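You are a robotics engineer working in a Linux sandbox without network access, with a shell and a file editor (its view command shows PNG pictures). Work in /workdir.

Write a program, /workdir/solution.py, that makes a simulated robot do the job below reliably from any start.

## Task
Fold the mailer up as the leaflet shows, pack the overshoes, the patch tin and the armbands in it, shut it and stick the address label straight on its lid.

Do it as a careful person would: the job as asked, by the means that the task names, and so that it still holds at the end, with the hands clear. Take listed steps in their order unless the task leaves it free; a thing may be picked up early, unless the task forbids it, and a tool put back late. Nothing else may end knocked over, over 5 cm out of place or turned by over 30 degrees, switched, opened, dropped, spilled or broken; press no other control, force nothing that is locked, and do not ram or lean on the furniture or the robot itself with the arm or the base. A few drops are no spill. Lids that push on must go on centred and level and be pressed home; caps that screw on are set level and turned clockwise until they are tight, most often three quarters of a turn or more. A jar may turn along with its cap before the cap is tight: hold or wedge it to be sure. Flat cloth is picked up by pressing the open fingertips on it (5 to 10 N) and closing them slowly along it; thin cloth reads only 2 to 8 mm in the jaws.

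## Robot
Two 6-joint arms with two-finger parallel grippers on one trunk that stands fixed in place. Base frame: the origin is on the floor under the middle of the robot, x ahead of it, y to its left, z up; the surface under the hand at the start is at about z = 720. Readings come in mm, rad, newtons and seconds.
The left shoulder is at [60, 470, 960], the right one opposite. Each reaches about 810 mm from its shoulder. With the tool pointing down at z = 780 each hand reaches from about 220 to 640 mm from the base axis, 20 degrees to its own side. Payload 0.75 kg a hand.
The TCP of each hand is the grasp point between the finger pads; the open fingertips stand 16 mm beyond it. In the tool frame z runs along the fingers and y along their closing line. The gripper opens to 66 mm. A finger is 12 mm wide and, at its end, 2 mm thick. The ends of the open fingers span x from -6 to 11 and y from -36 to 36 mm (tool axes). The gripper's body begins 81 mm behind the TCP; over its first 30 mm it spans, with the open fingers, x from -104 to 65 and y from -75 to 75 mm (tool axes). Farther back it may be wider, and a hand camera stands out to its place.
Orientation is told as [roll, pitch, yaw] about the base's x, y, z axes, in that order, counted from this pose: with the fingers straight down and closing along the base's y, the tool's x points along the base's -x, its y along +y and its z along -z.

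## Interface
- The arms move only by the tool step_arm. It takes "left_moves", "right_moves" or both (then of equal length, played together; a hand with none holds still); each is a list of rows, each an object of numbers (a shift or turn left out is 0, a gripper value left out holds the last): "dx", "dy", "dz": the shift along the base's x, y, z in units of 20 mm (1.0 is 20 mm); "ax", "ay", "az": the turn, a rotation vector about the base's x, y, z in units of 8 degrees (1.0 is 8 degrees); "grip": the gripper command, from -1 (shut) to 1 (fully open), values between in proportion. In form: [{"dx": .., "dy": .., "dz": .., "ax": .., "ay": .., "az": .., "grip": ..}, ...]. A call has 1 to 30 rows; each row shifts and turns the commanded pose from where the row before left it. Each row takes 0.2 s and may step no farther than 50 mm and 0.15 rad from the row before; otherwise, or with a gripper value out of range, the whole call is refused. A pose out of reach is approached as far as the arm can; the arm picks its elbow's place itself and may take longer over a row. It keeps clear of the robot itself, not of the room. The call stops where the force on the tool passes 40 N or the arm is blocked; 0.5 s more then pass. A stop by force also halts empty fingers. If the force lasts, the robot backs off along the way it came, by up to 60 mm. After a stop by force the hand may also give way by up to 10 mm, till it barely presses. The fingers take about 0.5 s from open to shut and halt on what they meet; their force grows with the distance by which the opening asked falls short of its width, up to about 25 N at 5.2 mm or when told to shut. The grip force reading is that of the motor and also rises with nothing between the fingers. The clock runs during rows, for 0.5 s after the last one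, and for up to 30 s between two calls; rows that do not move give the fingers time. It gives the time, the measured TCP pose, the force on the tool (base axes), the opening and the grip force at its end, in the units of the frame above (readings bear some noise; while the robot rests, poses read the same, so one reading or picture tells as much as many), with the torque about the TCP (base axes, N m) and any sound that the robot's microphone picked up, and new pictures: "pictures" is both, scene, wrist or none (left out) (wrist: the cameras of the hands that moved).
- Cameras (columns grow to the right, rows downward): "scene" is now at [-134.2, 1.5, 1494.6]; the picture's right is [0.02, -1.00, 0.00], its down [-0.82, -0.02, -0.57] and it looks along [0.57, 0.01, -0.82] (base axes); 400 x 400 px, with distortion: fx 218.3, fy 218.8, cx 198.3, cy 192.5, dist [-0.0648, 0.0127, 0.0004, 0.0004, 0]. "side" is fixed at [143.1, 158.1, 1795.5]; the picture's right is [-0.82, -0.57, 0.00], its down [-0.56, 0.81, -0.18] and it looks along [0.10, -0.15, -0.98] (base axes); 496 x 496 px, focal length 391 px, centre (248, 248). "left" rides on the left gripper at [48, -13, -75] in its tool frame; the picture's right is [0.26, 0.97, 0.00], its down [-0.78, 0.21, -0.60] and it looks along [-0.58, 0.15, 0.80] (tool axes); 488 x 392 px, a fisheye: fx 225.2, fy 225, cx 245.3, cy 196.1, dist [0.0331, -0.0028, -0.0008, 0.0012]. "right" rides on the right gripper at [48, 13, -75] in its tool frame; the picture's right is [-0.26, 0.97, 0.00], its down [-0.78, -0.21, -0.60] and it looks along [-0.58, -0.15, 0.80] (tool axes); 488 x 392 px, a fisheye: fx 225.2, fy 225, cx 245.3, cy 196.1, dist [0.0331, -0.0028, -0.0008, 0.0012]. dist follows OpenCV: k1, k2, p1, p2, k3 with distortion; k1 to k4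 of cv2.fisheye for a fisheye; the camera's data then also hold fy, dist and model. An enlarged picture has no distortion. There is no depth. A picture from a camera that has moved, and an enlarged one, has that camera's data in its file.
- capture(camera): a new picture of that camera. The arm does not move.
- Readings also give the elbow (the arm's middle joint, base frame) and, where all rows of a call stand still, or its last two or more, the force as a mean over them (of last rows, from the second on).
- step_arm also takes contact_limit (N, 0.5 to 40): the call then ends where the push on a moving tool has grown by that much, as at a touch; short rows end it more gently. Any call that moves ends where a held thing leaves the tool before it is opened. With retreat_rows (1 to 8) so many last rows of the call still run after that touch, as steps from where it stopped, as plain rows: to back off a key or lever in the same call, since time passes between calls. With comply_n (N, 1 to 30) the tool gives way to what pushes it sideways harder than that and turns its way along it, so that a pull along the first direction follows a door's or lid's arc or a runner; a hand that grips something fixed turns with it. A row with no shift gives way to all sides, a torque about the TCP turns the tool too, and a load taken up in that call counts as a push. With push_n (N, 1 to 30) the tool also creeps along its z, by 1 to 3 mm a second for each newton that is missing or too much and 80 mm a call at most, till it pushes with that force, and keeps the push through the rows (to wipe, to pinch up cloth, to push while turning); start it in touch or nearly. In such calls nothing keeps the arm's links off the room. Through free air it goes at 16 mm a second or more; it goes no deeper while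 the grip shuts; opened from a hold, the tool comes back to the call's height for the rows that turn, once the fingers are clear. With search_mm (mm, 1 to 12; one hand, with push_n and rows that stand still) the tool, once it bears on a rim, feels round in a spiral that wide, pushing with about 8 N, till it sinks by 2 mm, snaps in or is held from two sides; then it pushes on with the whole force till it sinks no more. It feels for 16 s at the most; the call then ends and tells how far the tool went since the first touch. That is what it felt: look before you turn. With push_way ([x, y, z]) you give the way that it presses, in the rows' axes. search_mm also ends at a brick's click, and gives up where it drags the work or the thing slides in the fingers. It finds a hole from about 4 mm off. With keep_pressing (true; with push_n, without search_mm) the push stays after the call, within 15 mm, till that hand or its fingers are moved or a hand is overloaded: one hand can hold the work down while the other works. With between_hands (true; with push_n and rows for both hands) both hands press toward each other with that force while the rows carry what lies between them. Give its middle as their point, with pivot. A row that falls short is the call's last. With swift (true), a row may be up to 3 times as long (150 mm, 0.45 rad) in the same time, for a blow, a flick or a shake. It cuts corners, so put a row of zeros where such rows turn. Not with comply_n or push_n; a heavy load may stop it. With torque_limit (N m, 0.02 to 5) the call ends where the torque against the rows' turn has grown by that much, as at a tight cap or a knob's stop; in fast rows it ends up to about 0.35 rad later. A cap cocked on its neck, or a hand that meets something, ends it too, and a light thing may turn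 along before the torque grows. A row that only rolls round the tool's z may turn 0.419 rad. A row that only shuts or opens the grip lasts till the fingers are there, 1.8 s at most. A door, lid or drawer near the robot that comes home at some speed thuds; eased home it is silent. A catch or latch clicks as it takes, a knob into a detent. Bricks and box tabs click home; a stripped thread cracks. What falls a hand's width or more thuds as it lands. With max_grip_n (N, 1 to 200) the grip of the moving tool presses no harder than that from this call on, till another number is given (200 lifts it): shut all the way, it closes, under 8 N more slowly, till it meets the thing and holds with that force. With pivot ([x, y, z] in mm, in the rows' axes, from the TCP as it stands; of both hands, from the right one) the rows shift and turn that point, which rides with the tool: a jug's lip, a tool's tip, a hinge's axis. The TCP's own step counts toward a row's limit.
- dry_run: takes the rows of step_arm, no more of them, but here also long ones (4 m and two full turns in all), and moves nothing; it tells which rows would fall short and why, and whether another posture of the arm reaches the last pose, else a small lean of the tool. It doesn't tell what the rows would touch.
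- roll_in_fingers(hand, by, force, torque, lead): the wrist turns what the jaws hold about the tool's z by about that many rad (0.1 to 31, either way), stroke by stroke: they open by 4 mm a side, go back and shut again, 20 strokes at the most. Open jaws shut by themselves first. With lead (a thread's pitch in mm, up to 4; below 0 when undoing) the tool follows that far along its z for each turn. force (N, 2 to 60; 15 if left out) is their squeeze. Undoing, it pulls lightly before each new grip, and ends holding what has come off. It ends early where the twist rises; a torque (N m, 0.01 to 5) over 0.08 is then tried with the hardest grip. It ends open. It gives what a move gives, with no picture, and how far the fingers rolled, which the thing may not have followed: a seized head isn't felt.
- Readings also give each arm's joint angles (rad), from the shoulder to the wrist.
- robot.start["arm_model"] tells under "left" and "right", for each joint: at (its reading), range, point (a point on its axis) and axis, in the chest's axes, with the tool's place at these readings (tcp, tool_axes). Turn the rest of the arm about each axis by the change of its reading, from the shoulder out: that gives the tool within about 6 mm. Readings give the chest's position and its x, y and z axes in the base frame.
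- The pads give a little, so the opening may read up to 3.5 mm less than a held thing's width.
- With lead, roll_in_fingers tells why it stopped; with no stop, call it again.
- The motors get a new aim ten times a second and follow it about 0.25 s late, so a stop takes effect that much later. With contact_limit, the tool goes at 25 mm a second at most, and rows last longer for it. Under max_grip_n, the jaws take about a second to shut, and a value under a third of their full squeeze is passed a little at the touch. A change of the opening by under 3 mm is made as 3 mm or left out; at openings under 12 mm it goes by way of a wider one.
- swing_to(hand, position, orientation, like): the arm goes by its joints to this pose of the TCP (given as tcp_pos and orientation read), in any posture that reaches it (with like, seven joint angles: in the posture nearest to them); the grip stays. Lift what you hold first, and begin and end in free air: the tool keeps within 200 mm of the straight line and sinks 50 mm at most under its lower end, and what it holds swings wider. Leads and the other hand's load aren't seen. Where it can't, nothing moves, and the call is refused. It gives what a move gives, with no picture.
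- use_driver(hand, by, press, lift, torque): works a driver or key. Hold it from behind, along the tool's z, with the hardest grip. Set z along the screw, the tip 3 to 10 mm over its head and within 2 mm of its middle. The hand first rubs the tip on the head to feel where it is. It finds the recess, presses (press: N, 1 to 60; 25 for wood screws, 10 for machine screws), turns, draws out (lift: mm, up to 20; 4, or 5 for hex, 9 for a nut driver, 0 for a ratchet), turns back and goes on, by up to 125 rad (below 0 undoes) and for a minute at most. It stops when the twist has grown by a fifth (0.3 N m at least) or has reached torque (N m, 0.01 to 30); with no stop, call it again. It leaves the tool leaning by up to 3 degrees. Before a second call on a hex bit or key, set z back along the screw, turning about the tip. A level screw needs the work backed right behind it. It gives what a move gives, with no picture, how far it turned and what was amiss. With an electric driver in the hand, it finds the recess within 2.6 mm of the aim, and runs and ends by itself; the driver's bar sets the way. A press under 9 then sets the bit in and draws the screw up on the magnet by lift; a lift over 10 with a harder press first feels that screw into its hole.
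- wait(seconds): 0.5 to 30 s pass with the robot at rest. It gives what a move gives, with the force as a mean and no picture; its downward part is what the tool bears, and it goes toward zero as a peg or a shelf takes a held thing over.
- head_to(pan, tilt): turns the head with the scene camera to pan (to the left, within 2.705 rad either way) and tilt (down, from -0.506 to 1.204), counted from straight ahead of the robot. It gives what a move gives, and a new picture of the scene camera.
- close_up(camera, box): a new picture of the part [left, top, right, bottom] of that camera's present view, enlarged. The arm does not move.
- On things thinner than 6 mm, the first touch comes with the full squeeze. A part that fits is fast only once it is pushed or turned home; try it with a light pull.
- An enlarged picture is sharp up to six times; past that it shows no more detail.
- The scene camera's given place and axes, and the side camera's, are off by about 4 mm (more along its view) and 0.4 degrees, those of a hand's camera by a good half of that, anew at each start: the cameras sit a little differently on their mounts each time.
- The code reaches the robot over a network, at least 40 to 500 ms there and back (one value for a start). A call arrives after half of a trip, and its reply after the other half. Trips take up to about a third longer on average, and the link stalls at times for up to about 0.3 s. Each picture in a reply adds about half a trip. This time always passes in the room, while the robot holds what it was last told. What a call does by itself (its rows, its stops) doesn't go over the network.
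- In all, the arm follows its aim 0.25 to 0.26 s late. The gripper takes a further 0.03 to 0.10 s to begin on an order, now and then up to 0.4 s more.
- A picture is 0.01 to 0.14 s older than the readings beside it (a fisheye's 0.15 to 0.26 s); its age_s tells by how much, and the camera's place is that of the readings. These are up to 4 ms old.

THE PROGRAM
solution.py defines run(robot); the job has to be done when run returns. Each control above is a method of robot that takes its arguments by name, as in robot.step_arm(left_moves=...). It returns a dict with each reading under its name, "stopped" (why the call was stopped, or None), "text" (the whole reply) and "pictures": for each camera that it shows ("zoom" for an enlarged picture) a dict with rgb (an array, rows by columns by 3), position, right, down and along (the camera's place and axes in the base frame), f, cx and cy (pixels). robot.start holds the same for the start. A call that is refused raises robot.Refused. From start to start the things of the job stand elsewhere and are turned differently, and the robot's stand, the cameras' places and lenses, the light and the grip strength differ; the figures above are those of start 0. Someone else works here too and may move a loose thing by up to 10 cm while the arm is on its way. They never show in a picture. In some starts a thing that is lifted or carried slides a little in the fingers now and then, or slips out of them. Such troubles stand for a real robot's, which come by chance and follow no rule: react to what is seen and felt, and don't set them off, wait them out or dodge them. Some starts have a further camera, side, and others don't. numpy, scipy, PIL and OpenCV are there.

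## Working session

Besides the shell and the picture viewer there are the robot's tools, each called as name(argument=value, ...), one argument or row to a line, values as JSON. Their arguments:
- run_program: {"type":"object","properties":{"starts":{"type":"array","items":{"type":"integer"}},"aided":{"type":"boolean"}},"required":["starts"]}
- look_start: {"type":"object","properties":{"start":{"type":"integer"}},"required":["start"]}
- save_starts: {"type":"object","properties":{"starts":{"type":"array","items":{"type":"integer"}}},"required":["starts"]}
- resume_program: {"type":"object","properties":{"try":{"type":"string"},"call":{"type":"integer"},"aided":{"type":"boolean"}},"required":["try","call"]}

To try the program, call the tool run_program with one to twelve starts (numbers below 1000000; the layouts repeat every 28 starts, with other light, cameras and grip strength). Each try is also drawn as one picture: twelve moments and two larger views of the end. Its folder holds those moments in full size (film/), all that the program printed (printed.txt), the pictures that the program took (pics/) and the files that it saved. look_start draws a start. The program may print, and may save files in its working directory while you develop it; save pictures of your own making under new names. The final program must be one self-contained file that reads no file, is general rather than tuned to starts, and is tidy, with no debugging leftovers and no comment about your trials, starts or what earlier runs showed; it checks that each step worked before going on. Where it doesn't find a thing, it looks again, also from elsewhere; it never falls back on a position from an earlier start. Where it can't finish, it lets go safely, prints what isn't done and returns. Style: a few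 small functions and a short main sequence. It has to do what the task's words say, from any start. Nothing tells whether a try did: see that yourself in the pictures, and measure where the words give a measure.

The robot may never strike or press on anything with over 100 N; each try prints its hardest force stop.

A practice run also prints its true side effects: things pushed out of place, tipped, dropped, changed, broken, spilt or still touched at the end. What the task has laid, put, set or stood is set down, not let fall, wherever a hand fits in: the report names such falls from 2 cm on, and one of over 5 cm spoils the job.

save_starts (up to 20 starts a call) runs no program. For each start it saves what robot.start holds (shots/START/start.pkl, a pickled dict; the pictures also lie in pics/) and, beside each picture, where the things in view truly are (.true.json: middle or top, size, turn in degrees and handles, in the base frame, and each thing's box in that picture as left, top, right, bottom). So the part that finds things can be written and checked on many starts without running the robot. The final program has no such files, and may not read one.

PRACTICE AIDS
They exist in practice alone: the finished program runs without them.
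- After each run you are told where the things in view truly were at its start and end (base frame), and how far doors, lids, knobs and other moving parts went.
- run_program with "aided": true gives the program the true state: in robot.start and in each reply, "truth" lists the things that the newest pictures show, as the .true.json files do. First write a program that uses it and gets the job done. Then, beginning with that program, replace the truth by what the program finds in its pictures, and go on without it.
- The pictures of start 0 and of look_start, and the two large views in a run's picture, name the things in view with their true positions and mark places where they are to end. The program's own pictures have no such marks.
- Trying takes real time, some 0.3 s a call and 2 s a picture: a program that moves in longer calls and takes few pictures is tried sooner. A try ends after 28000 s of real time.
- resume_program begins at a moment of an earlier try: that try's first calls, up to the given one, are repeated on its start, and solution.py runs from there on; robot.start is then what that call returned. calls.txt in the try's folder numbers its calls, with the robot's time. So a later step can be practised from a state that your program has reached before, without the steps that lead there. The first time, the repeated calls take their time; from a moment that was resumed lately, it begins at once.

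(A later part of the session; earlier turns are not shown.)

```bash
cd /workdir; cat src/d_box.py src/e_fold.py src/f_sides.py
```

```text
# ---------------------------------------------------------------- the mailer's panels

MID = 1.5       # height of the card's middle above the table


def both_halves(half):
    return half + [(-u, v) for u, v in half[::-1]]


def make_panels():
    """Each panel: its parent, a point on its crease, the crease's axis, and its outline as it lies flat."""
    panels = {
        "base": (None, (0, 0), (1, 0), both_halves([(93.3, -54), (93.3, 54)])),
        "front": ("base", (0, -54), (-1, 0), both_halves([(5.2, -107.1), (9.1, -111.1), (11.2, -116.7), (90, -116.7), (90, -54)])),
        "back": ("base", (0, 54), (1, 0), both_halves([(90, 54), (90, 117)])),
        "lid": ("back", (0, 117), (1, 0), both_halves([(82.3, 117), (82.3, 221.5)])),
        "flap": ("lid", (0, 221.5), (1, 0), both_halves([(77.2, 221.5), (77.1, 256.7), (75.6, 263.9), (71.7, 270.1), (64, 276), (55.8, 277.8)]))}
    ear = [(90, 57), (135.5, 57), (139.3, 61.1), (139.3, 98.7), (114.8, 113), (90, 114.7)]
    sides = {
        "front ear": ("front", 90, [(u, -v) for u, v in ear]),
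        "back ear": ("back", 90, ear),
        "wing": ("lid", 82.3, [(82.3, 119), (90.5, 120.6), (99.4, 124.3), (108, 130), (118.2, 139.8), (127.6, 151.5), (135.6, 164),
                               (135.5, 195.5), (82.3, 214.7)]),
        "outer": ("base", 93.3, [(93.3, -55.4), (156.6, -55.4), (156.6, 55.4), (93.3, 55.4)]),
        "top": ("outer", 156.6, [(156.6, -51.2), (163.2, -51), (163.2, 51), (156.6, 51.2)]),
        "inner": ("top", 163.2, [(163.2, -51), (223.5, -48), (223.5, 48), (163.2, 51)])}
    for hand, s in SIDE.items():
        for name, (parent, u, outline) in sides.items():
            panels[f"{hand} {name}"] = (parent if parent in panels else f"{hand} {parent}", (s * u, 0), (0, -s),
                                        [(s * a, b) for a, b in outline])
    return panels


PANELS = make_panels()


def panel_poses(place, angles):
    """For each panel, the frame that takes its flat coordinates (w = 0 on the card's middle) into the room."""
    poses = {"base": (place[0] + place[1] @ vec(0, 0, MID), place[1])}
    for name, (parent, point, axis, _) in PANELS.items():
        if parent:
            p, R = poses[parent]
            fold = turn(np.radians(angles.get(name, 0.0)) * vec(*axis, 0))
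            poses[name] = p + R @ (vec(*point, 0) - fold @ vec(*point, 0)), R @ fold
    return poses


MIRROR = np.diag([1.0, -1.0, 1.0])
OTHER = {"left": "right", "right": "left"}


def spot(rig, hand, point, aim, finger=0, opening=None):
    """Fingertip pose at a point of the mailer, told as for the right hand and mirrored for the left.

    aim is as for tool(), with the lid's direction as azimuth 0; finger (1 or -1) puts that finger's inner edge there."""
    s, (at, B) = SIDE[hand], place_of(*rig.blank)
    R = aim if np.ndim(aim) == 2 else tool(*aim)
    R = rot_z(np.radians(rig.blank[2] + 90)) @ (R if s == 1 else MIRROR @ R @ MIRROR)
    opening = rig.arms[hand].opening if opening is None else opening
    return at + B @ (vec(*point) * [s, 1, 1]) - R[:, 1] * s * finger * opening / 2, R


def arc(radius, angle, behind=0.0):
    """Distance from a crease and height of a point on a panel that has been raised by an angle."""
    a = np.radians(angle)
    return radius * np.cos(a) + behind * np.sin(a), MID + radius * np.sin(a) - behind * np.cos(a)


def on_panel(name, angles, u, v, w=0.0):
    """Point of a right-hand panel in the mailer's frame, and the panel's turn in the axes of an aim."""
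    p, R = panel_poses(place_of(0, 0, 0, 0), angles)[name]
    return p + R @ vec(u, v, w), rot_z(-np.pi / 2) @ R @ rot_z(np.pi / 2)


def shifted(pose, by):
    return pose[0] + by, pose[1]


def pushing(pose, force):
    return pose[0], pose[1], force


def pressing(pose, newtons):
    return pushing(pose, vec(0, 0, -newtons))


def touching(rig, hand, u, v, aim):
    """Pose of shut fingertips that rest on the flat card."""
    p, R = spot(rig, hand, (u, v, 3), aim)
    return p + [0, 0, 5 * abs(R[2, 0]) + 2.5 * abs(R[2, 1])], R


def press(rig, newtons, **poses):
    """Come down on these poses from above and press."""
    rig.move(**{hand: [shifted(pose, vec(0, 0, z)) for z in (22, 5)] for hand, pose in poses.items()})
    rig.move(step=6, free=False, **{hand: [pressing(pose, 2), pressing(pose, newtons)] for hand, pose in poses.items()})


def backed(pose, mm):
    return shifted(pose, -mm * pose[1][:, 2])


def leave(rig, hand, back=0.0, up=0.0):
    """Draw a hand back along its fingers and upward, and take it aside."""
    rig.move(step=15, **{hand: shifted(backed(rig.arms[hand].pose(), back), vec(0, 0, up))})
    rig.swing(**{hand: spot(rig, hand, (265, -40, 200), (0, 0, 60))})


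def hold(rig, hand, u, v, aim, newtons=12.0):
    """Press the card to the table with shut fingertips."""
    pose = touching(rig, hand, u, v, aim)
    rig.grip(**{hand: 0})
    rig.swing(**{hand: shifted(backed(pose, 50), vec(0, 0, 70))})
    press(rig, newtons, **{hand: pose})


def room(rig, place, outline):
    """How far an outline in the mailer's frame stays from the other things on the table."""
    at, B = place_of(*place)
    points = outline @ B[:2, :2].T + at[:2]
    gaps = []
    for x, y, yaw, length, width in rig.obstacles.values():
        off = np.abs((points - [x, y]) @ rot_z(np.radians(yaw))[:2, :2]) - [length / 2, width / 2]
        gaps.append((np.linalg.norm(np.maximum(off, 0), axis=1) + np.minimum(off.max(1), 0)).min())
    return min(gaps)


def best_place(rig, wish, reach, outline):
    """The place near a wished one that leaves an outline most room."""
    def worth(place):
        off = np.abs(place - wish)
        return min(room(rig, place, outline), 30) - 0.25 * off[0] - 0.04 * off[1] - 0.6 * off[2]
    return max((wish + [x, y, yaw] for x in range(reach[0], reach[1] + 1, 6) for y in range(-160, 200, 4) for yaw in (-6, -3, 0, 3, 6)), key=worth)


def firm_point(rig, hand):
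    """A point of the flat blank on a hand's own side, well away from its cuts."""
    def depth(point):
        return min(14, max(cv2.pointPolygonTest(np.float32(panel[3]), tuple(point), True) for panel in PANELS.values()))
    B = place_of(*rig.blank)[1]
    return max(((B.T @ vec(x, -y * SIDE[hand], 0))[:2] for y in (105, 115, 90, 125, 80) for x in (75, 85, 95, 65)), key=depth)


def drag(rig, goal, points, outline):
    """Slide the mailer to a place with the shut fingertips of both hands, set on these points of it."""
    def tips(place):
        at, B = place_of(*place)
        return {hand: (at + B @ vec(*points[hand], 3), tool(0, 0, -90 * s)) for hand, s in SIDE.items()}

    def route(by):
        return np.vstack([np.linspace(rig.blank, by, 5)[1:], np.linspace(by, goal, 5)[1:]])

    middle = (rig.blank + goal) / 2
    turns = (rig.blank[2], middle[2], goal[2])
    by = max((vec(middle[0] + x, middle[1] + y, yaw) for x in (-30, -15, 0, 15, 30) for y in range(-45, 46, 15) for yaw in turns),
             key=lambda by: np.mean([min(room(rig, place, outline), 15) for place in route(by)]) - 0.01 * np.abs(by - middle).sum())
    note('route', goal, [round(room(rig, place, outline)) for place in route(by)])
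    rig.grip(left=0, right=0)
    start = tips(rig.blank)
    rig.swing(**{hand: shifted(pose, vec(0, 0, 100)) for hand, pose in start.items()})
    press(rig, 5, **start)
    first = {hand: rig.arms[hand].pose()[0] - start[hand][0] for hand in SIDE}
    way = [tips(place) for place in route(by)]
    rig.move(step=8, free=False, **{hand: [pressing(w[hand], 5) for w in way] for hand in SIDE})
    for _ in range(2):
        lag = {hand: (way[-1][hand][0] + first[hand] - rig.arms[hand].pose()[0]) * [1, 1, 0] for hand in SIDE}
        if max(np.linalg.norm(d) for d in lag.values()) > 3:
            rig.move(step=5, free=False, **{hand: pressing(shifted(rig.arms[hand].goal, lag[hand]), 5) for hand in SIDE})
    rig.move(step=10, **{hand: [shifted(rig.arms[hand].pose(), vec(0, 0, z)) for z in (3, 100)] for hand in SIDE})
    rig.blank = np.array(goal, float)


def lift(rig, hand, height=40.0):
    """Raise a hand straight up from where it is."""
    rig.move(step=10, **{hand: shifted(rig.arms[hand].pose(), vec(0, 0, height))})


def pry(rig, hand, point, radius, aim, upto=40, force=7.0):
    """Raise a flat panel by pushing its edge toward the other hand. point(d, z) lies d from the crease at height z."""
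    def at(d, z):
        return spot(rig, hand, point(d, z), aim, -1)

    arm = rig.arms[hand]
    push = force * unit((rig.arms[OTHER[hand]].pose()[0] - at(radius, 0)[0]) * [1, 1, 0])
    rig.move(**{hand: [at(radius + 7, 30), at(radius + 7, 6)]})
    unloaded, edge = arm.gap, at(radius - 1, 0)
    rig.move(step=3, free=False, **{hand: [pressing(at(radius + 7, 0), 1.2), pressing(edge, 1.2),
                                           pushing(edge, push - [0, 0, 1.2]), pushing(edge, push)]})
    for radius in np.arange(radius - 1, radius - 9, -1.5):
        if arm.gap - unloaded > 0.8:
            break
        rig.move(free=False, **{hand: pushing(at(radius - 1.5, 0), push)})
    note('push', where(rig, hand, -1), round(arm.gap - unloaded, 1), radius)
    rig.move(step=2, free=False, **{hand: [pushing(at(*arc(radius, angle, 1.5)), push) for angle in (5, 10)]})
    rig.move(step=4, free=False, **{hand: [pushing(at(*arc(radius, angle, 2)), push) for angle in np.linspace(16, upto, 4)]})
    rep(rig,'pried',hand,-1)
    rig.move(step=8, **{hand: [at(*arc(radius + 8, angle)) for angle in (upto - 8, 15, 6)]})
# ---------------------------------------------------------------- folding

FLAT = rim(CUT, 8.0)[0][:, :2]
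NARROW = np.clip(FLAT[np.abs(FLAT[:, 1]) < 120], -175, 175)


def lay_straight(rig):
    """Turn the flat blank to face the robot, with room for a finger beside its ends."""
    fingers = [(-250, -12), (-250, 25), (-185, 165), (-185, 195), (280, -20), (280, 32)]
    goal = best_place(rig, vec(300, 0, -90), (-24, 24), np.vstack([FLAT, fingers]))
    drag(rig, goal, {hand: firm_point(rig, hand) for hand in SIDE}, FLAT)


def move_ahead(rig):
    """Slide the mailer away from the robot's deck, so that the hands can get at its front."""
    goal = best_place(rig, vec(388, 0, -90), (0, 0), np.vstack([NARROW, [(-215, -45), (-215, 45), (215, -45), (215, 110)]]))
    drag(rig, goal, {hand: (120 * s, 0) for hand, s in SIDE.items()}, NARROW)


def lift_side(rig, hand, force=7):
    """Pry the end of a side off the table and bend it up, so that a finger can get under it later."""
    def at(d, z, lean=12):
        return spot(rig, hand, (160 + d, 0, z), (90, lean, 0), -1)

    rig.grip(**{hand: 60})
    rig.swing(**{hand: at(70, 110)})
    look(rig)
    pry(rig, hand, lambda d, z: (160 + d, 0, z), 63.5, (90, 12, 0), 48, force)
    rig.work(step=5, **{hand: [at(69, 6), at(57, 10), at(44, 26), at(30, 39), at(18, 47)]})
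    rig.call("wait", seconds=2)
    rep(rig,'bent',hand,-1)
    rig.move(step=12, **{hand: [at(45, 45), at(62, 60), at(62, 110)]})
    rig.angles.update({hand + " top": 15, hand + " inner": 15})
    look(rig)


def raise_side(rig, hand):
    """Get a finger under a side, stand its outer wall up, and wipe over the double crease."""
    inward = place_of(*rig.blank)[1][:, 0] * -SIDE[hand]

    def at(u, z, lean, opening, push=0, down=0):
        return pushing(spot(rig, hand, (u, -5, z), tool(0, 9, 0) @ DOWN @ tool(90, lean, 180), 1, opening), push * inward - [0, 0, down])

    rig.grip(**{hand: 60})
    rig.swing(**{hand: at(226, 100, 14, 60)})
    rig.move(**{hand: at(224, 18, 16, 60)})
    for way in RAISE:
        rig.work(step=5, jaws={hand: way[-1][3]}, **{hand: [at(*w) for w in way]})
        rep(rig,'',hand,1)
    rig.call("wait", seconds=2)
    rig.move(step=12, **{hand: [at(70, 95, 10, 56), at(110, 135, 12, 56)]})
    look(rig)


def on_side(rig, hand, outer, roll, radius, off, lean, opening, lower=0):
    """Pose with the inner fingertip at the underside of a side's inner wall."""
    top = roll / 2
    angles = {"right outer": outer, "right top": top, "right inner": roll - top}
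    point = on_panel("right inner", angles, 163.2 + radius, -8, -off)[0] + vec(0.35, 0, -1) * lower
    return spot(rig, hand, point, tool(0, 9, 0) @ DOWN @ tool(90, lean, 180), -1, opening)


def roll_side(rig, hand):
    """Stand an outer wall up, roll the inner wall over the ears, and pinch the two until the tabs click."""
    def go(opening, *way, step=8):
        rig.work(step=step, jaws={hand: opening}, **{hand: [on_side(rig, hand, *w) for w in way]})
        rep(rig,str(way[-1][:2]),hand,-1)

    start = on_side(rig, hand, 50, 50, 38, 20, 15, 66)
    rig.grip(**{hand: 66})
    rig.move(**{hand: [shifted(start, vec(0, 0, 50)), start]})
    go(66, (60, 58, 38, 3, 15, 66), (75, 65, 40, 3, 15, 66))
    go(66, (90, 75, 42, 2, 12, 66))
    go(66, (92, 100, 43, 2, 10, 66))
    go(66, (92, 120, 43, 2, 6, 66))
    go(46, (92, 138, 43, 2, 3, 46), step=4)
    go(32, (91, 155, 44, 2, 0, 32), step=4)
    checkpoint(rig,'loose')
    go(20, (90, 167, 44, 2, 0, 20), step=3)
    go(8, (90, 180, 44, 2, 0, 8), step=3)
    rig.grip(**{hand: 0})
    rep(rig,'pinched',hand,-1)
```

```bash
cd /workdir; cat old_e_fold_A.py; echo ------; cat old_e_fold_B.py; echo -----; cat old_f_sides.py; echo ----; cat src/exp.py
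```

```text
# ---------------------------------------------------------------- folding

FLAT = rim(CUT, 8.0)[0][:, :2]


def lay_straight(rig):
    """Turn the flat blank to face the robot, with room for a finger beside its left end."""
    goal = best_place(rig, vec(305, 0, -90), (-24, 24), np.vstack([FLAT, [(-250, -12), (-250, 12), (-185, 165), (-185, 195)]]))
    drag(rig, goal, {hand: firm_point(rig, hand) for hand in SIDE}, FLAT)


def move_ahead(rig):
    """Slide the mailer away from the robot's deck, so that the hands can get at its front."""
    goal = best_place(rig, vec(368, 0, -90), (0, 6), FLAT[np.abs(FLAT[:, 1]) < 120])
    drag(rig, goal, {hand: (125 * s, 0) for hand, s in SIDE.items()}, FLAT[np.abs(FLAT[:, 1]) < 120])


def raise_back_wall(rig):
    """Pry the lid's left wing up, take it in the jaws and stand the back wall up by it."""
    def left(*args):
        return spot(rig, "left", *args)

    def wing(back, fold, depth=25):
        p, R = on_panel("right wing", {"back": back, "right wing": fold}, 82.3 + depth, 178)
        return left(p, R @ rot_z(np.radians(back / 10)) @ tool(90, 90, 0))

    rig.grip(left=66)
    rig.swing(left=left((145, 180, 70), (90, 12, 0), -1))
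    hold(rig, "right", 30, 180, (70, 33, 70))
    look(rig)
    pry(rig, "left", lambda d, z: (82.3 + d, 180, z), 53.3, (90, 12, 0))
    rig.move(left=[left((135, 180, 45), (90, 25, 0), -1), left((152, 180, 15), (90, 55, 0), -1)])
    look(rig)
    rig.move(left=left((148, 178, 4), (90, 55, 0), -1))
    rig.move(step=8, free=False, left=left((104, 178, 3), (90, 55, 0), -1))
    lift(rig, "right")
    hold(rig, "right", 20, -5, (0, 10, -90))
    look(rig)
    rig.move(step=5, free=False, jaws={"left": 14}, left=wing(0, 44))
    rig.grip(left=0)
    rig.move(step=10, free=False, left=[wing(b, 44 - 0.8 * b) for b in range(10, 81, 10)])
    rig.call("wait", seconds=8)
    rig.move(step=10, free=False, left=[wing(65, -10), wing(50, 0)])
    rig.grip(left=25)
    rig.angles["back"] = 38
    rig.move(left=wing(50, 3, 85))
    leave(rig, "left", 20, 30)
    leave(rig, "right", 20, 80)


def on_wall(rig, wall, angle, u, radius, aim, finger=0):
    """Pose of the left fingertips on the outer face of the front or back wall."""
    v = (54 + radius) * (1 if wall == "back" else -1)
    return spot(rig, "left", on_panel(wall, {wall: angle}, u, v, -5)[0], aim, finger)


def under(radius, angle, below):
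    """Distance from a crease and height of a fingertip that bears a raised panel's edge."""
    return vec(*arc(radius, angle)) - (4 - angle / 8, below)


def lift_front_wall(rig):
    """Pry the left front ear up, take it in the jaws and lift the front wall by it."""
    def at(u, v, z, lean):
        return spot(rig, "left", (u, v, z), (90, lean, 0), -1)

    def ear(front, depth=13):
        p, R = on_panel("right front ear", {"front": front, "right front ear": 54}, 90 + depth, -99)
        return spot(rig, "left", p, R @ rot_z(np.radians(-0.6 * front)) @ tool(90, 90, 0))

    rig.grip(left=66)
    rig.swing(left=at(147, -80, 80, 12))
    hold(rig, "right", 20, -80, (90, 25, 0))
    look(rig)
    pry(rig, "left", lambda d, z: (90 + d, -80, z), 49.3, (90, 12, 0), upto=48, force=6)
    rep(rig,'pried','left',-1)
    rig.move(left=[at(140, -80, 48, 22), at(152, -85, 20, 40)])
    look(rig)
    rig.move(left=at(146, -90, 5, 40))
    rig.move(step=8, free=False, left=at(106, -99, 4, 38))
    lift(rig, "right")
    hold(rig, "right", -8, -5, (100, 33, -100), 14)
    look(rig)
    rig.move(step=5, free=False, jaws={"left": 14}, left=ear(0))
    rig.grip(left=0)
    rep(rig,'pinched','left')
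    rig.move(step=6, free=False, left=[ear(a) for a in (12, 24, 36, 48)])
    rig.call("wait", seconds=4)
    rep(rig,'lifted','left')
    rig.grip(left=25)
    rig.angles.update({"front": 22, "left front ear": 25})
    rig.move(left=ear(35, 80))
    look(rig)


def raise_front_wall(rig):
    """Get a finger under the lifted front wall and push it upright."""
    def edge(d, z, opening=None):
        return spot(rig, "left", (42, -54 - d, z), (85, 18, -90), -1, opening)

    rig.grip(left=62)
    rig.swing(left=edge(68, 90))
    rig.move(left=[edge(70, 35), edge(68, 9)])
    rig.move(step=6, free=False, jaws={"left": 40}, left=[edge(*under(63, a, 14), 66 - a / 4) for a in (25, 40, 55, 70, 85, 100)])
    rig.call("wait", seconds=4)
    rep(rig,'up','left',-1)
    rig.move(left=[edge(20, 50), edge(50, 50), edge(50, 90)])
    rig.angles["front"] = 52
    look(rig)


def take_front_wall(rig):
    """Straddle the front wall and shut the jaws, so that they stand it upright and hold the mailer by it."""
    def at(v, z, opening):
        return spot(rig, "right", (30, v, z), (90, 14, -90), 1, opening)

    rig.grip(right=66)
    rig.swing(right=at(-40, 110, 66))
    rig.move(right=[at(-40, 60, 66), at(-42, 12, 66)])
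    rig.move(step=5, free=False, right=pressing(at(-44, 4, 66), 4))
    rig.move(step=3, free=False, jaws={"right": 12}, right=pressing(at(-49, 4, 12), 4))
    rep(rig,'up','right',1)
    rig.grip(right=0)
    rig.move(step=5, free=False, right=pressing(at(-52.5, 4, 3), 10))
    rig.angles["front"] = 90
    rep(rig,'taken','right')


def set_crease(rig, wall, way, last):
    """Push a wall far over and keep it there, so that it will stand upright by itself."""
    arm = rig.arms["left"]
    rig.move(step=10, free=False, left=way)
    rep(rig, 'over', 'left')
    lead = vec(0, 0, -8)
    for _ in range(8):
        rig.move(step=5, free=False, left=shifted(last, lead))
        rig.call("wait", seconds=0.8)
        off = last[0] - arm.pose()[0]
        lead = np.clip(lead + np.clip([0.5, 0.5, 1.5] * off, -7, 7), [-12, -12, -30], [12, 12, 0])
        note(where(rig,'left'),lead)
    rep(rig, 'held', 'left')
    rig.move(step=8, free=False, left=shifted(arm.pose(), vec(0, 0, 15)))
    rig.move(step=15, free=False, left=way[-3::-1])
    rig.angles[wall] = 86


def crease_back_wall(rig):
    def way():
        return [on_wall(rig, "back", *w) for w in (
            (50, 66, 122, (102, 55, 130)), (75, 66, 115, (113, 52, 143)), (90, 64, 110, (120, 49, 147)), (105, 62, 100, (123, 47, 147)),
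            (120, 60, 86, (121, 40, 150)), (133, 58, 70, (119, 37, 153)), (143, 56, 58, (118, 31, 156)))]

    outside = on_wall(rig, "back", 28, 165, 135, (90, 64, 90))
    rig.grip(left=0)
    rig.swing(left=shifted(outside, vec(0, 0, 40)))
    hold(rig, "right", 0, -25, (0, 15, -100))
    look(rig)
    rig.move(step=10, left=[outside, on_wall(rig, "back", 28, 66, 135, (90, 64, 90))])
    rig.move(step=10, free=False, left=way()[:4])
    rig.call("wait", seconds=2)
    rig.move(step=15, left=way()[2::-1])
    lift(rig, "right", 25)
    hold(rig, "right", 160, -16, (30, 40, 75), 14)
    look(rig)
    set_crease(rig, "back", way(), on_wall(rig, "back", 149, 55, 57, (110, 29, 155)))
    leave(rig, "left", 120)
    leave(rig, "right", 20, 80)


# the fingertips' way round an ear: the wall's and the ear's angle, their place on the ear, and their aim
EAR_WAYS = {
    "back": ((84, -36, 44, 38, (104, 34, 95)), (85, 0, 44, 38, (80, 30, 82)), (86, 35, 43, 34, (75, 29, 88)), (85, 70, 42, 30, (70, 37, 79)),
             (80, 105, 41, 28, (69, 48, 62)), (72, 135, 40, 28, (67, 56, 63)), (67, 158, 40, 28, (67, 59, 60))),
    "front": tuple((tilt, angle, 41, height, (100, 9, 180)) for tilt, angle, height in (
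        (84, -36, 38), (85, 0, 34), (86, 35, 30), (85, 70, 28), (80, 105, 28), (72, 135, 28), (67, 158, 28)))}


def on_ear(rig, hand, wall, tilt, angle, radius, height, aim):
    """Pose of the fingertips on the outer face of an ear."""
    name, v = f"right {wall} ear", (54 + height) * (1 if wall == "back" else -1)
    return spot(rig, hand, on_panel(name, {wall: tilt, name: angle}, 90 + radius, v, -6)[0], aim)


def fold_ear(rig, hand, wall):
    """Swing an ear round its crease and keep it there for a while."""
    way = [on_ear(rig, hand, wall, *w) for w in EAR_WAYS[wall]]
    over = [on_ear(rig, hand, wall, tilt, angle, 50, 62, aim) for tilt, angle, _, _, aim in EAR_WAYS[wall][2::-1]]
    rig.swing(**{hand: shifted(over[0], vec(0, 0, 50))})
    rig.move(step=15, **{hand: over + way[:1]})
    rig.move(step=8, free=False, **{hand: way[1:]})
    rig.call("wait", seconds=6)
    rep(rig,wall+' ear',hand)
    rig.move(step=12, **{hand: way[-2:1:-1] + [shifted(over[0], vec(0, 0, 50))]})
    rig.angles[f"{hand} {wall} ear"] = 90
    look(rig)


def brace(rig, hand):
    """Press the base down with a hand that also keeps the front and back wall from tipping inward."""
    way = [spot(rig, hand, point, (90, 25, -90)) for point in ((60, -52, 140), (32, -40, 55), (25, -27, 20), (25, -15, 12), (25, -15, 5))]
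    rig.grip(**{hand: 0})
    rig.swing(**{hand: way[0]})
    rig.move(step=12, **{hand: way[1:3]})
    rig.move(step=4, jaws={hand: 30}, **{hand: way[3]})
    rig.move(step=6, free=False, **{hand: pressing(way[4], 12)})
    return way


def set_walls_upright(rig):
    back = [on_wall(rig, "back", a, u, 108, (112, 60, 121)) for a, u in ((52, 170), (52, 63), (93, 63))]
    front = [on_wall(rig, "front", a, u, 48, (100, 35, 91)) for a, u in ((45, 130), (45, 72), (92, 72))]
    for way in (front, back):
        leave(rig, "left", 20, 30)
        rig.swing(left=shifted(way[0], vec(0, 0, 50)))
        rig.move(step=10, free=False, left=way + way[1::-1])
    rig.angles.update(back=90, front=90)
    look(rig)


def fold_ears(rig):
    for hand in ("right", "left"):
        way = brace(rig, OTHER[hand])
        look(rig)
        rig.grip(**{hand: 0})
        for wall in EAR_WAYS:
            fold_ear(rig, hand, wall)
        leave(rig, hand, 20, 30)
        rig.move(step=10, jaws={OTHER[hand]: 0}, **{OTHER[hand]: way[3]})
        rig.move(**{OTHER[hand]: way[2::-1]})
        leave(rig, OTHER[hand])
------
# ---------------------------------------------------------------- folding

FLAT = rim(CUT, 8.0)[0][:, :2]


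def lay_straight(rig):
    """Turn the flat blank to face the robot, with room for a finger beside its left end."""
    goal = best_place(rig, vec(305, 0, -90), (-24, 24), np.vstack([FLAT, [(-250, -12), (-250, 12), (-185, 165), (-185, 195)]]))
    drag(rig, goal, {hand: firm_point(rig, hand) for hand in SIDE}, FLAT)


def move_ahead(rig):
    """Slide the mailer away from the robot's deck, so that the hands can get at its front."""
    goal = best_place(rig, vec(368, 0, -90), (0, 6), FLAT[np.abs(FLAT[:, 1]) < 120])
    drag(rig, goal, {hand: (125 * s, 0) for hand, s in SIDE.items()}, FLAT[np.abs(FLAT[:, 1]) < 120])


WAY = {"back": 1, "front": -1}


def crease_ear(rig, hand, wall):
    """Pry a flat ear up and fold it so far over that it stays standing."""
    v = 82 * WAY[wall]

    def at(d, z, lean, opening):
        return spot(rig, hand, (90 + d, v, z), (90, lean, 0), -1, opening)

    rig.grip(**{hand: 60})
    rig.swing(**{hand: at(57, 90, 12, 60)})
    hold(rig, OTHER[hand], 25, v, (90, 25, 0))
    look(rig)
    pry(rig, hand, lambda d, z: (90 + d, v, z), 49.3, (90, 12, 0), upto=48)
    rep(rig,'pried',hand,-1)
    rig.move(step=6, free=False, **{hand: [at(*arc(42, 68, 2), 12, 60), at(*arc(38, 90, 2), 14, 60)]})
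    rig.move(step=6, free=False, jaws={hand: 26}, **{hand: [at(*arc(38, 90 + 21 * k, 2), 14 + 6 * k, 60 - 11.3 * k) for k in (1, 2, 3)]})
    rig.call("wait", seconds=3)
    rep(rig,'over',hand,-1)
    rig.move(step=12, **{hand: [at(-15, 45, 30, 26), at(10, 65, 25, 26), at(40, 100, 15, 26)]})
    rig.angles[f"{hand} {wall} ear"] = 85
    lift(rig, OTHER[hand], 70)


def on_ear(rig, hand, wall, angle, grasp, lean):
    """Pose of fingertips round a wall's standing ear; grasp is their distance from the wall's and the ear's crease."""
    ear = f"right {wall} ear"
    point = on_panel(ear, {wall: angle, ear: 85}, 90 + grasp[1], (54 + grasp[0]) * WAY[wall])[0]
    return spot(rig, hand, point, tool(0, lean, 0) @ DOWN @ tool(90, 5, 0))


def take_ear(rig, hand, pose):
    rig.grip(**{hand: 44})
    rig.swing(**{hand: backed(pose, 70)})
    rig.move(**{hand: pose})
    rig.grip(**{hand: 0})
    rep(rig,'pinched',hand)


def turn_wall(rig, hand, wall):
    """Pinch a wall's standing ear and turn the hand with it about the wall's crease."""
    first = rig.angles.get(wall, 0.0)
    grasp, end, span = ((25, 25), 42, 58) if wall == "back" else ((12, 38), -22, 42)
    turned = min(88, first + span)
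    last = 92 if turned > 55 and wall == "front" else turned

    def at(angle):
        pose = on_ear(rig, hand, wall, angle, grasp, end - WAY[wall] * max(0, turned - angle))
        return pressing(pose, np.interp(angle, [turned - 10, turned], [3, 3 if last == turned else 14]))

    take_ear(rig, hand, at(first)[:2])
    rig.move(step=5, free=False, **{hand: [at(angle) for angle in np.linspace(first, last, 10)]})
    rep(rig,'turned',hand)
    rig.call("wait", seconds=8)
    rig.move(step=8, free=False, **{hand: pressing(at(last - 15), 3)})
    rig.grip(**{hand: 30})
    rig.angles[wall] = 0.53 * last
    rig.move(**{hand: backed(at(last - 15), 70)})
    look(rig)


def raise_wall(rig, wall):
    hand = "left" if rig.blank[1] > 0 else "right"
    leave(rig, OTHER[hand])
    look(rig)
    turn_wall(rig, hand, wall)


def take_front_wall(rig):
    """Straddle the front wall and shut the jaws, so that they stand it upright and hold the mailer by it."""
    def at(v, z, opening):
        return spot(rig, "right", (30, v, z), (90, 14, -90), 1, opening)

    rig.grip(right=66)
    rig.swing(right=at(-40, 110, 66))
    rig.move(right=[at(-40, 60, 66), at(-42, 12, 66)])
    rig.move(step=5, free=False, right=pressing(at(-44, 4, 66), 4))
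    rig.move(step=3, free=False, jaws={"right": 12}, right=pressing(at(-49, 4, 12), 4))
    rep(rig,'up','right',1)
    rig.grip(right=0)
    rig.move(step=5, free=False, right=pressing(at(-52.5, 4, 3), 10))
    rig.angles["front"] = 90
    rep(rig,'taken','right')
-----


def crease_side(rig, hand):
    """Pry the end of a side off the table and fold it so far over that it stays standing."""
    def at(d, z, lean, opening):
        return spot(rig, hand, (161 + d, 0, z), (90, lean, 0), -1, opening)

    rig.grip(**{hand: 60})
    rig.swing(**{hand: at(70, 110, 12, 60)})
    look(rig)
    pry(rig, hand, lambda d, z: (160 + d, 0, z), 63.5, (90, 12, 0), upto=48)
    rep(rig,'pried',hand,-1)
    rig.move(step=6, free=False, **{hand: [at(*arc(54, 68, 2), 12, 60), at(*arc(48, 90, 2), 14, 60)]})
    rep(rig,'90',hand,-1)
    rig.move(step=6, free=False, jaws={hand: 26}, **{hand: [at(*arc(48, 90 + 21 * k, 2), 14 + 6 * k, 60 - 11.3 * k) for k in (1, 2, 3)]})
    rig.call("wait", seconds=3)
    rep(rig,'over',hand,-1)
    rig.move(step=12, **{hand: [at(-20, 55, 30, 26), at(10, 80, 25, 26), at(40, 110, 15, 26)]})
    rig.angles.update({hand + " top": 0, hand + " inner": 85})


def raise_side(rig, hand):
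    """Pinch a side's standing inner wall and draw the outer wall up by it."""
    def at(outer, tilt):
        angles = {"right outer": outer, "right top": 5, "right inner": tilt - outer - 5}
        return spot(rig, hand, on_panel("right inner", angles, 163.2 + 44, -5)[0], tool(90, 90 - tilt, 180))

    rig.grip(**{hand: 44})
    rig.swing(**{hand: backed(at(0, 85), 60)})
    rig.move(**{hand: at(0, 85)})
    rig.grip(**{hand: 0})
    rep(rig,'pinched',hand)
    for outer in (30, 60, 90):
        rig.move(step=6, free=False, **{hand: [at(a, 85 + a / 3.5) for a in (outer - 20, outer - 10, outer)]})
        rep(rig,outer,hand)
    rig.call("wait", seconds=4)
    rig.move(step=8, free=False, **{hand: [at(a, 85 + a / 3.5) for a in (75, 62)]})
    rig.grip(**{hand: 44})
    rig.move(**{hand: backed(at(62, 100), 45)})
    look(rig)


def on_side(rig, hand, outer, roll, radius, off, lean, opening, lower=0):
    """Pose with the inner fingertip at the underside of a side's inner wall."""
    top = max(0, roll - 90)
    angles = {"right outer": outer, "right top": top, "right inner": roll - top}
    point = on_panel("right inner", angles, 163.2 + radius, -8, -off)[0] + vec(0.35, 0, -1) * lower
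    return spot(rig, hand, point, tool(0, 9, 0) @ DOWN @ tool(90, lean, 180), -1, opening)


def roll_side(rig, hand):
    """Stand an outer wall up, roll the inner wall over the ears, and pinch the two until the tabs click."""
    def go(opening, *way, step=8):
        rig.work(step=step, jaws={hand: opening}, **{hand: [on_side(rig, hand, *w) for w in way]})
        rep(rig,str(way[-1][:2]),hand,-1)

    start = on_side(rig, hand, 50, 45, 38, 20, 15, 66)
    rig.grip(**{hand: 66})
    rig.move(**{hand: [shifted(start, vec(0, 0, 50)), start]})
    go(66, (60, 58, 38, 3, 15, 66), (75, 65, 40, 3, 15, 66))
    go(66, (90, 75, 42, 2, 12, 66))
    go(66, (92, 100, 43, 2, 10, 66))
    go(66, (92, 120, 43, 2, 6, 66))
    go(46, (92, 138, 43, 2, 3, 46), step=4)
    go(32, (91, 155, 44, 2, 0, 32), step=4)
    checkpoint(rig,'loose')
    go(20, (90, 167, 44, 2, 0, 20), step=3)
    go(8, (90, 180, 44, 2, 0, 8), step=3)
    rig.grip(**{hand: 0})
    rep(rig,'pinched',hand,-1)
----
RAISE=[[(205,26,20,60,2),(186,32,24,60,2),(172,28,26,60,3)],[(160,42,25,60,3),(146,60,22,60,3)],[(123,75,18,60,3),(96,81,14,58,3)],[(81,79,12,56,4,2)],[(76,73,10,56,4,6)],[(72,66,10,56,2,8)],[(66,57,10,56,0,5)]]
def run(robot):
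    robot=Recorder(robot)
    try:
        rig=restore(robot,'050_start9','taken'); look(rig)
        lift_side(rig,'left',9); checkpoint(rig,'lifted')
        raise_side(rig,'left'); checkpoint(rig,'raised')
        roll_side(rig,'left')
    except Exception: print(traceback.format_exc()[-300:])
    finally: dev_save()
```

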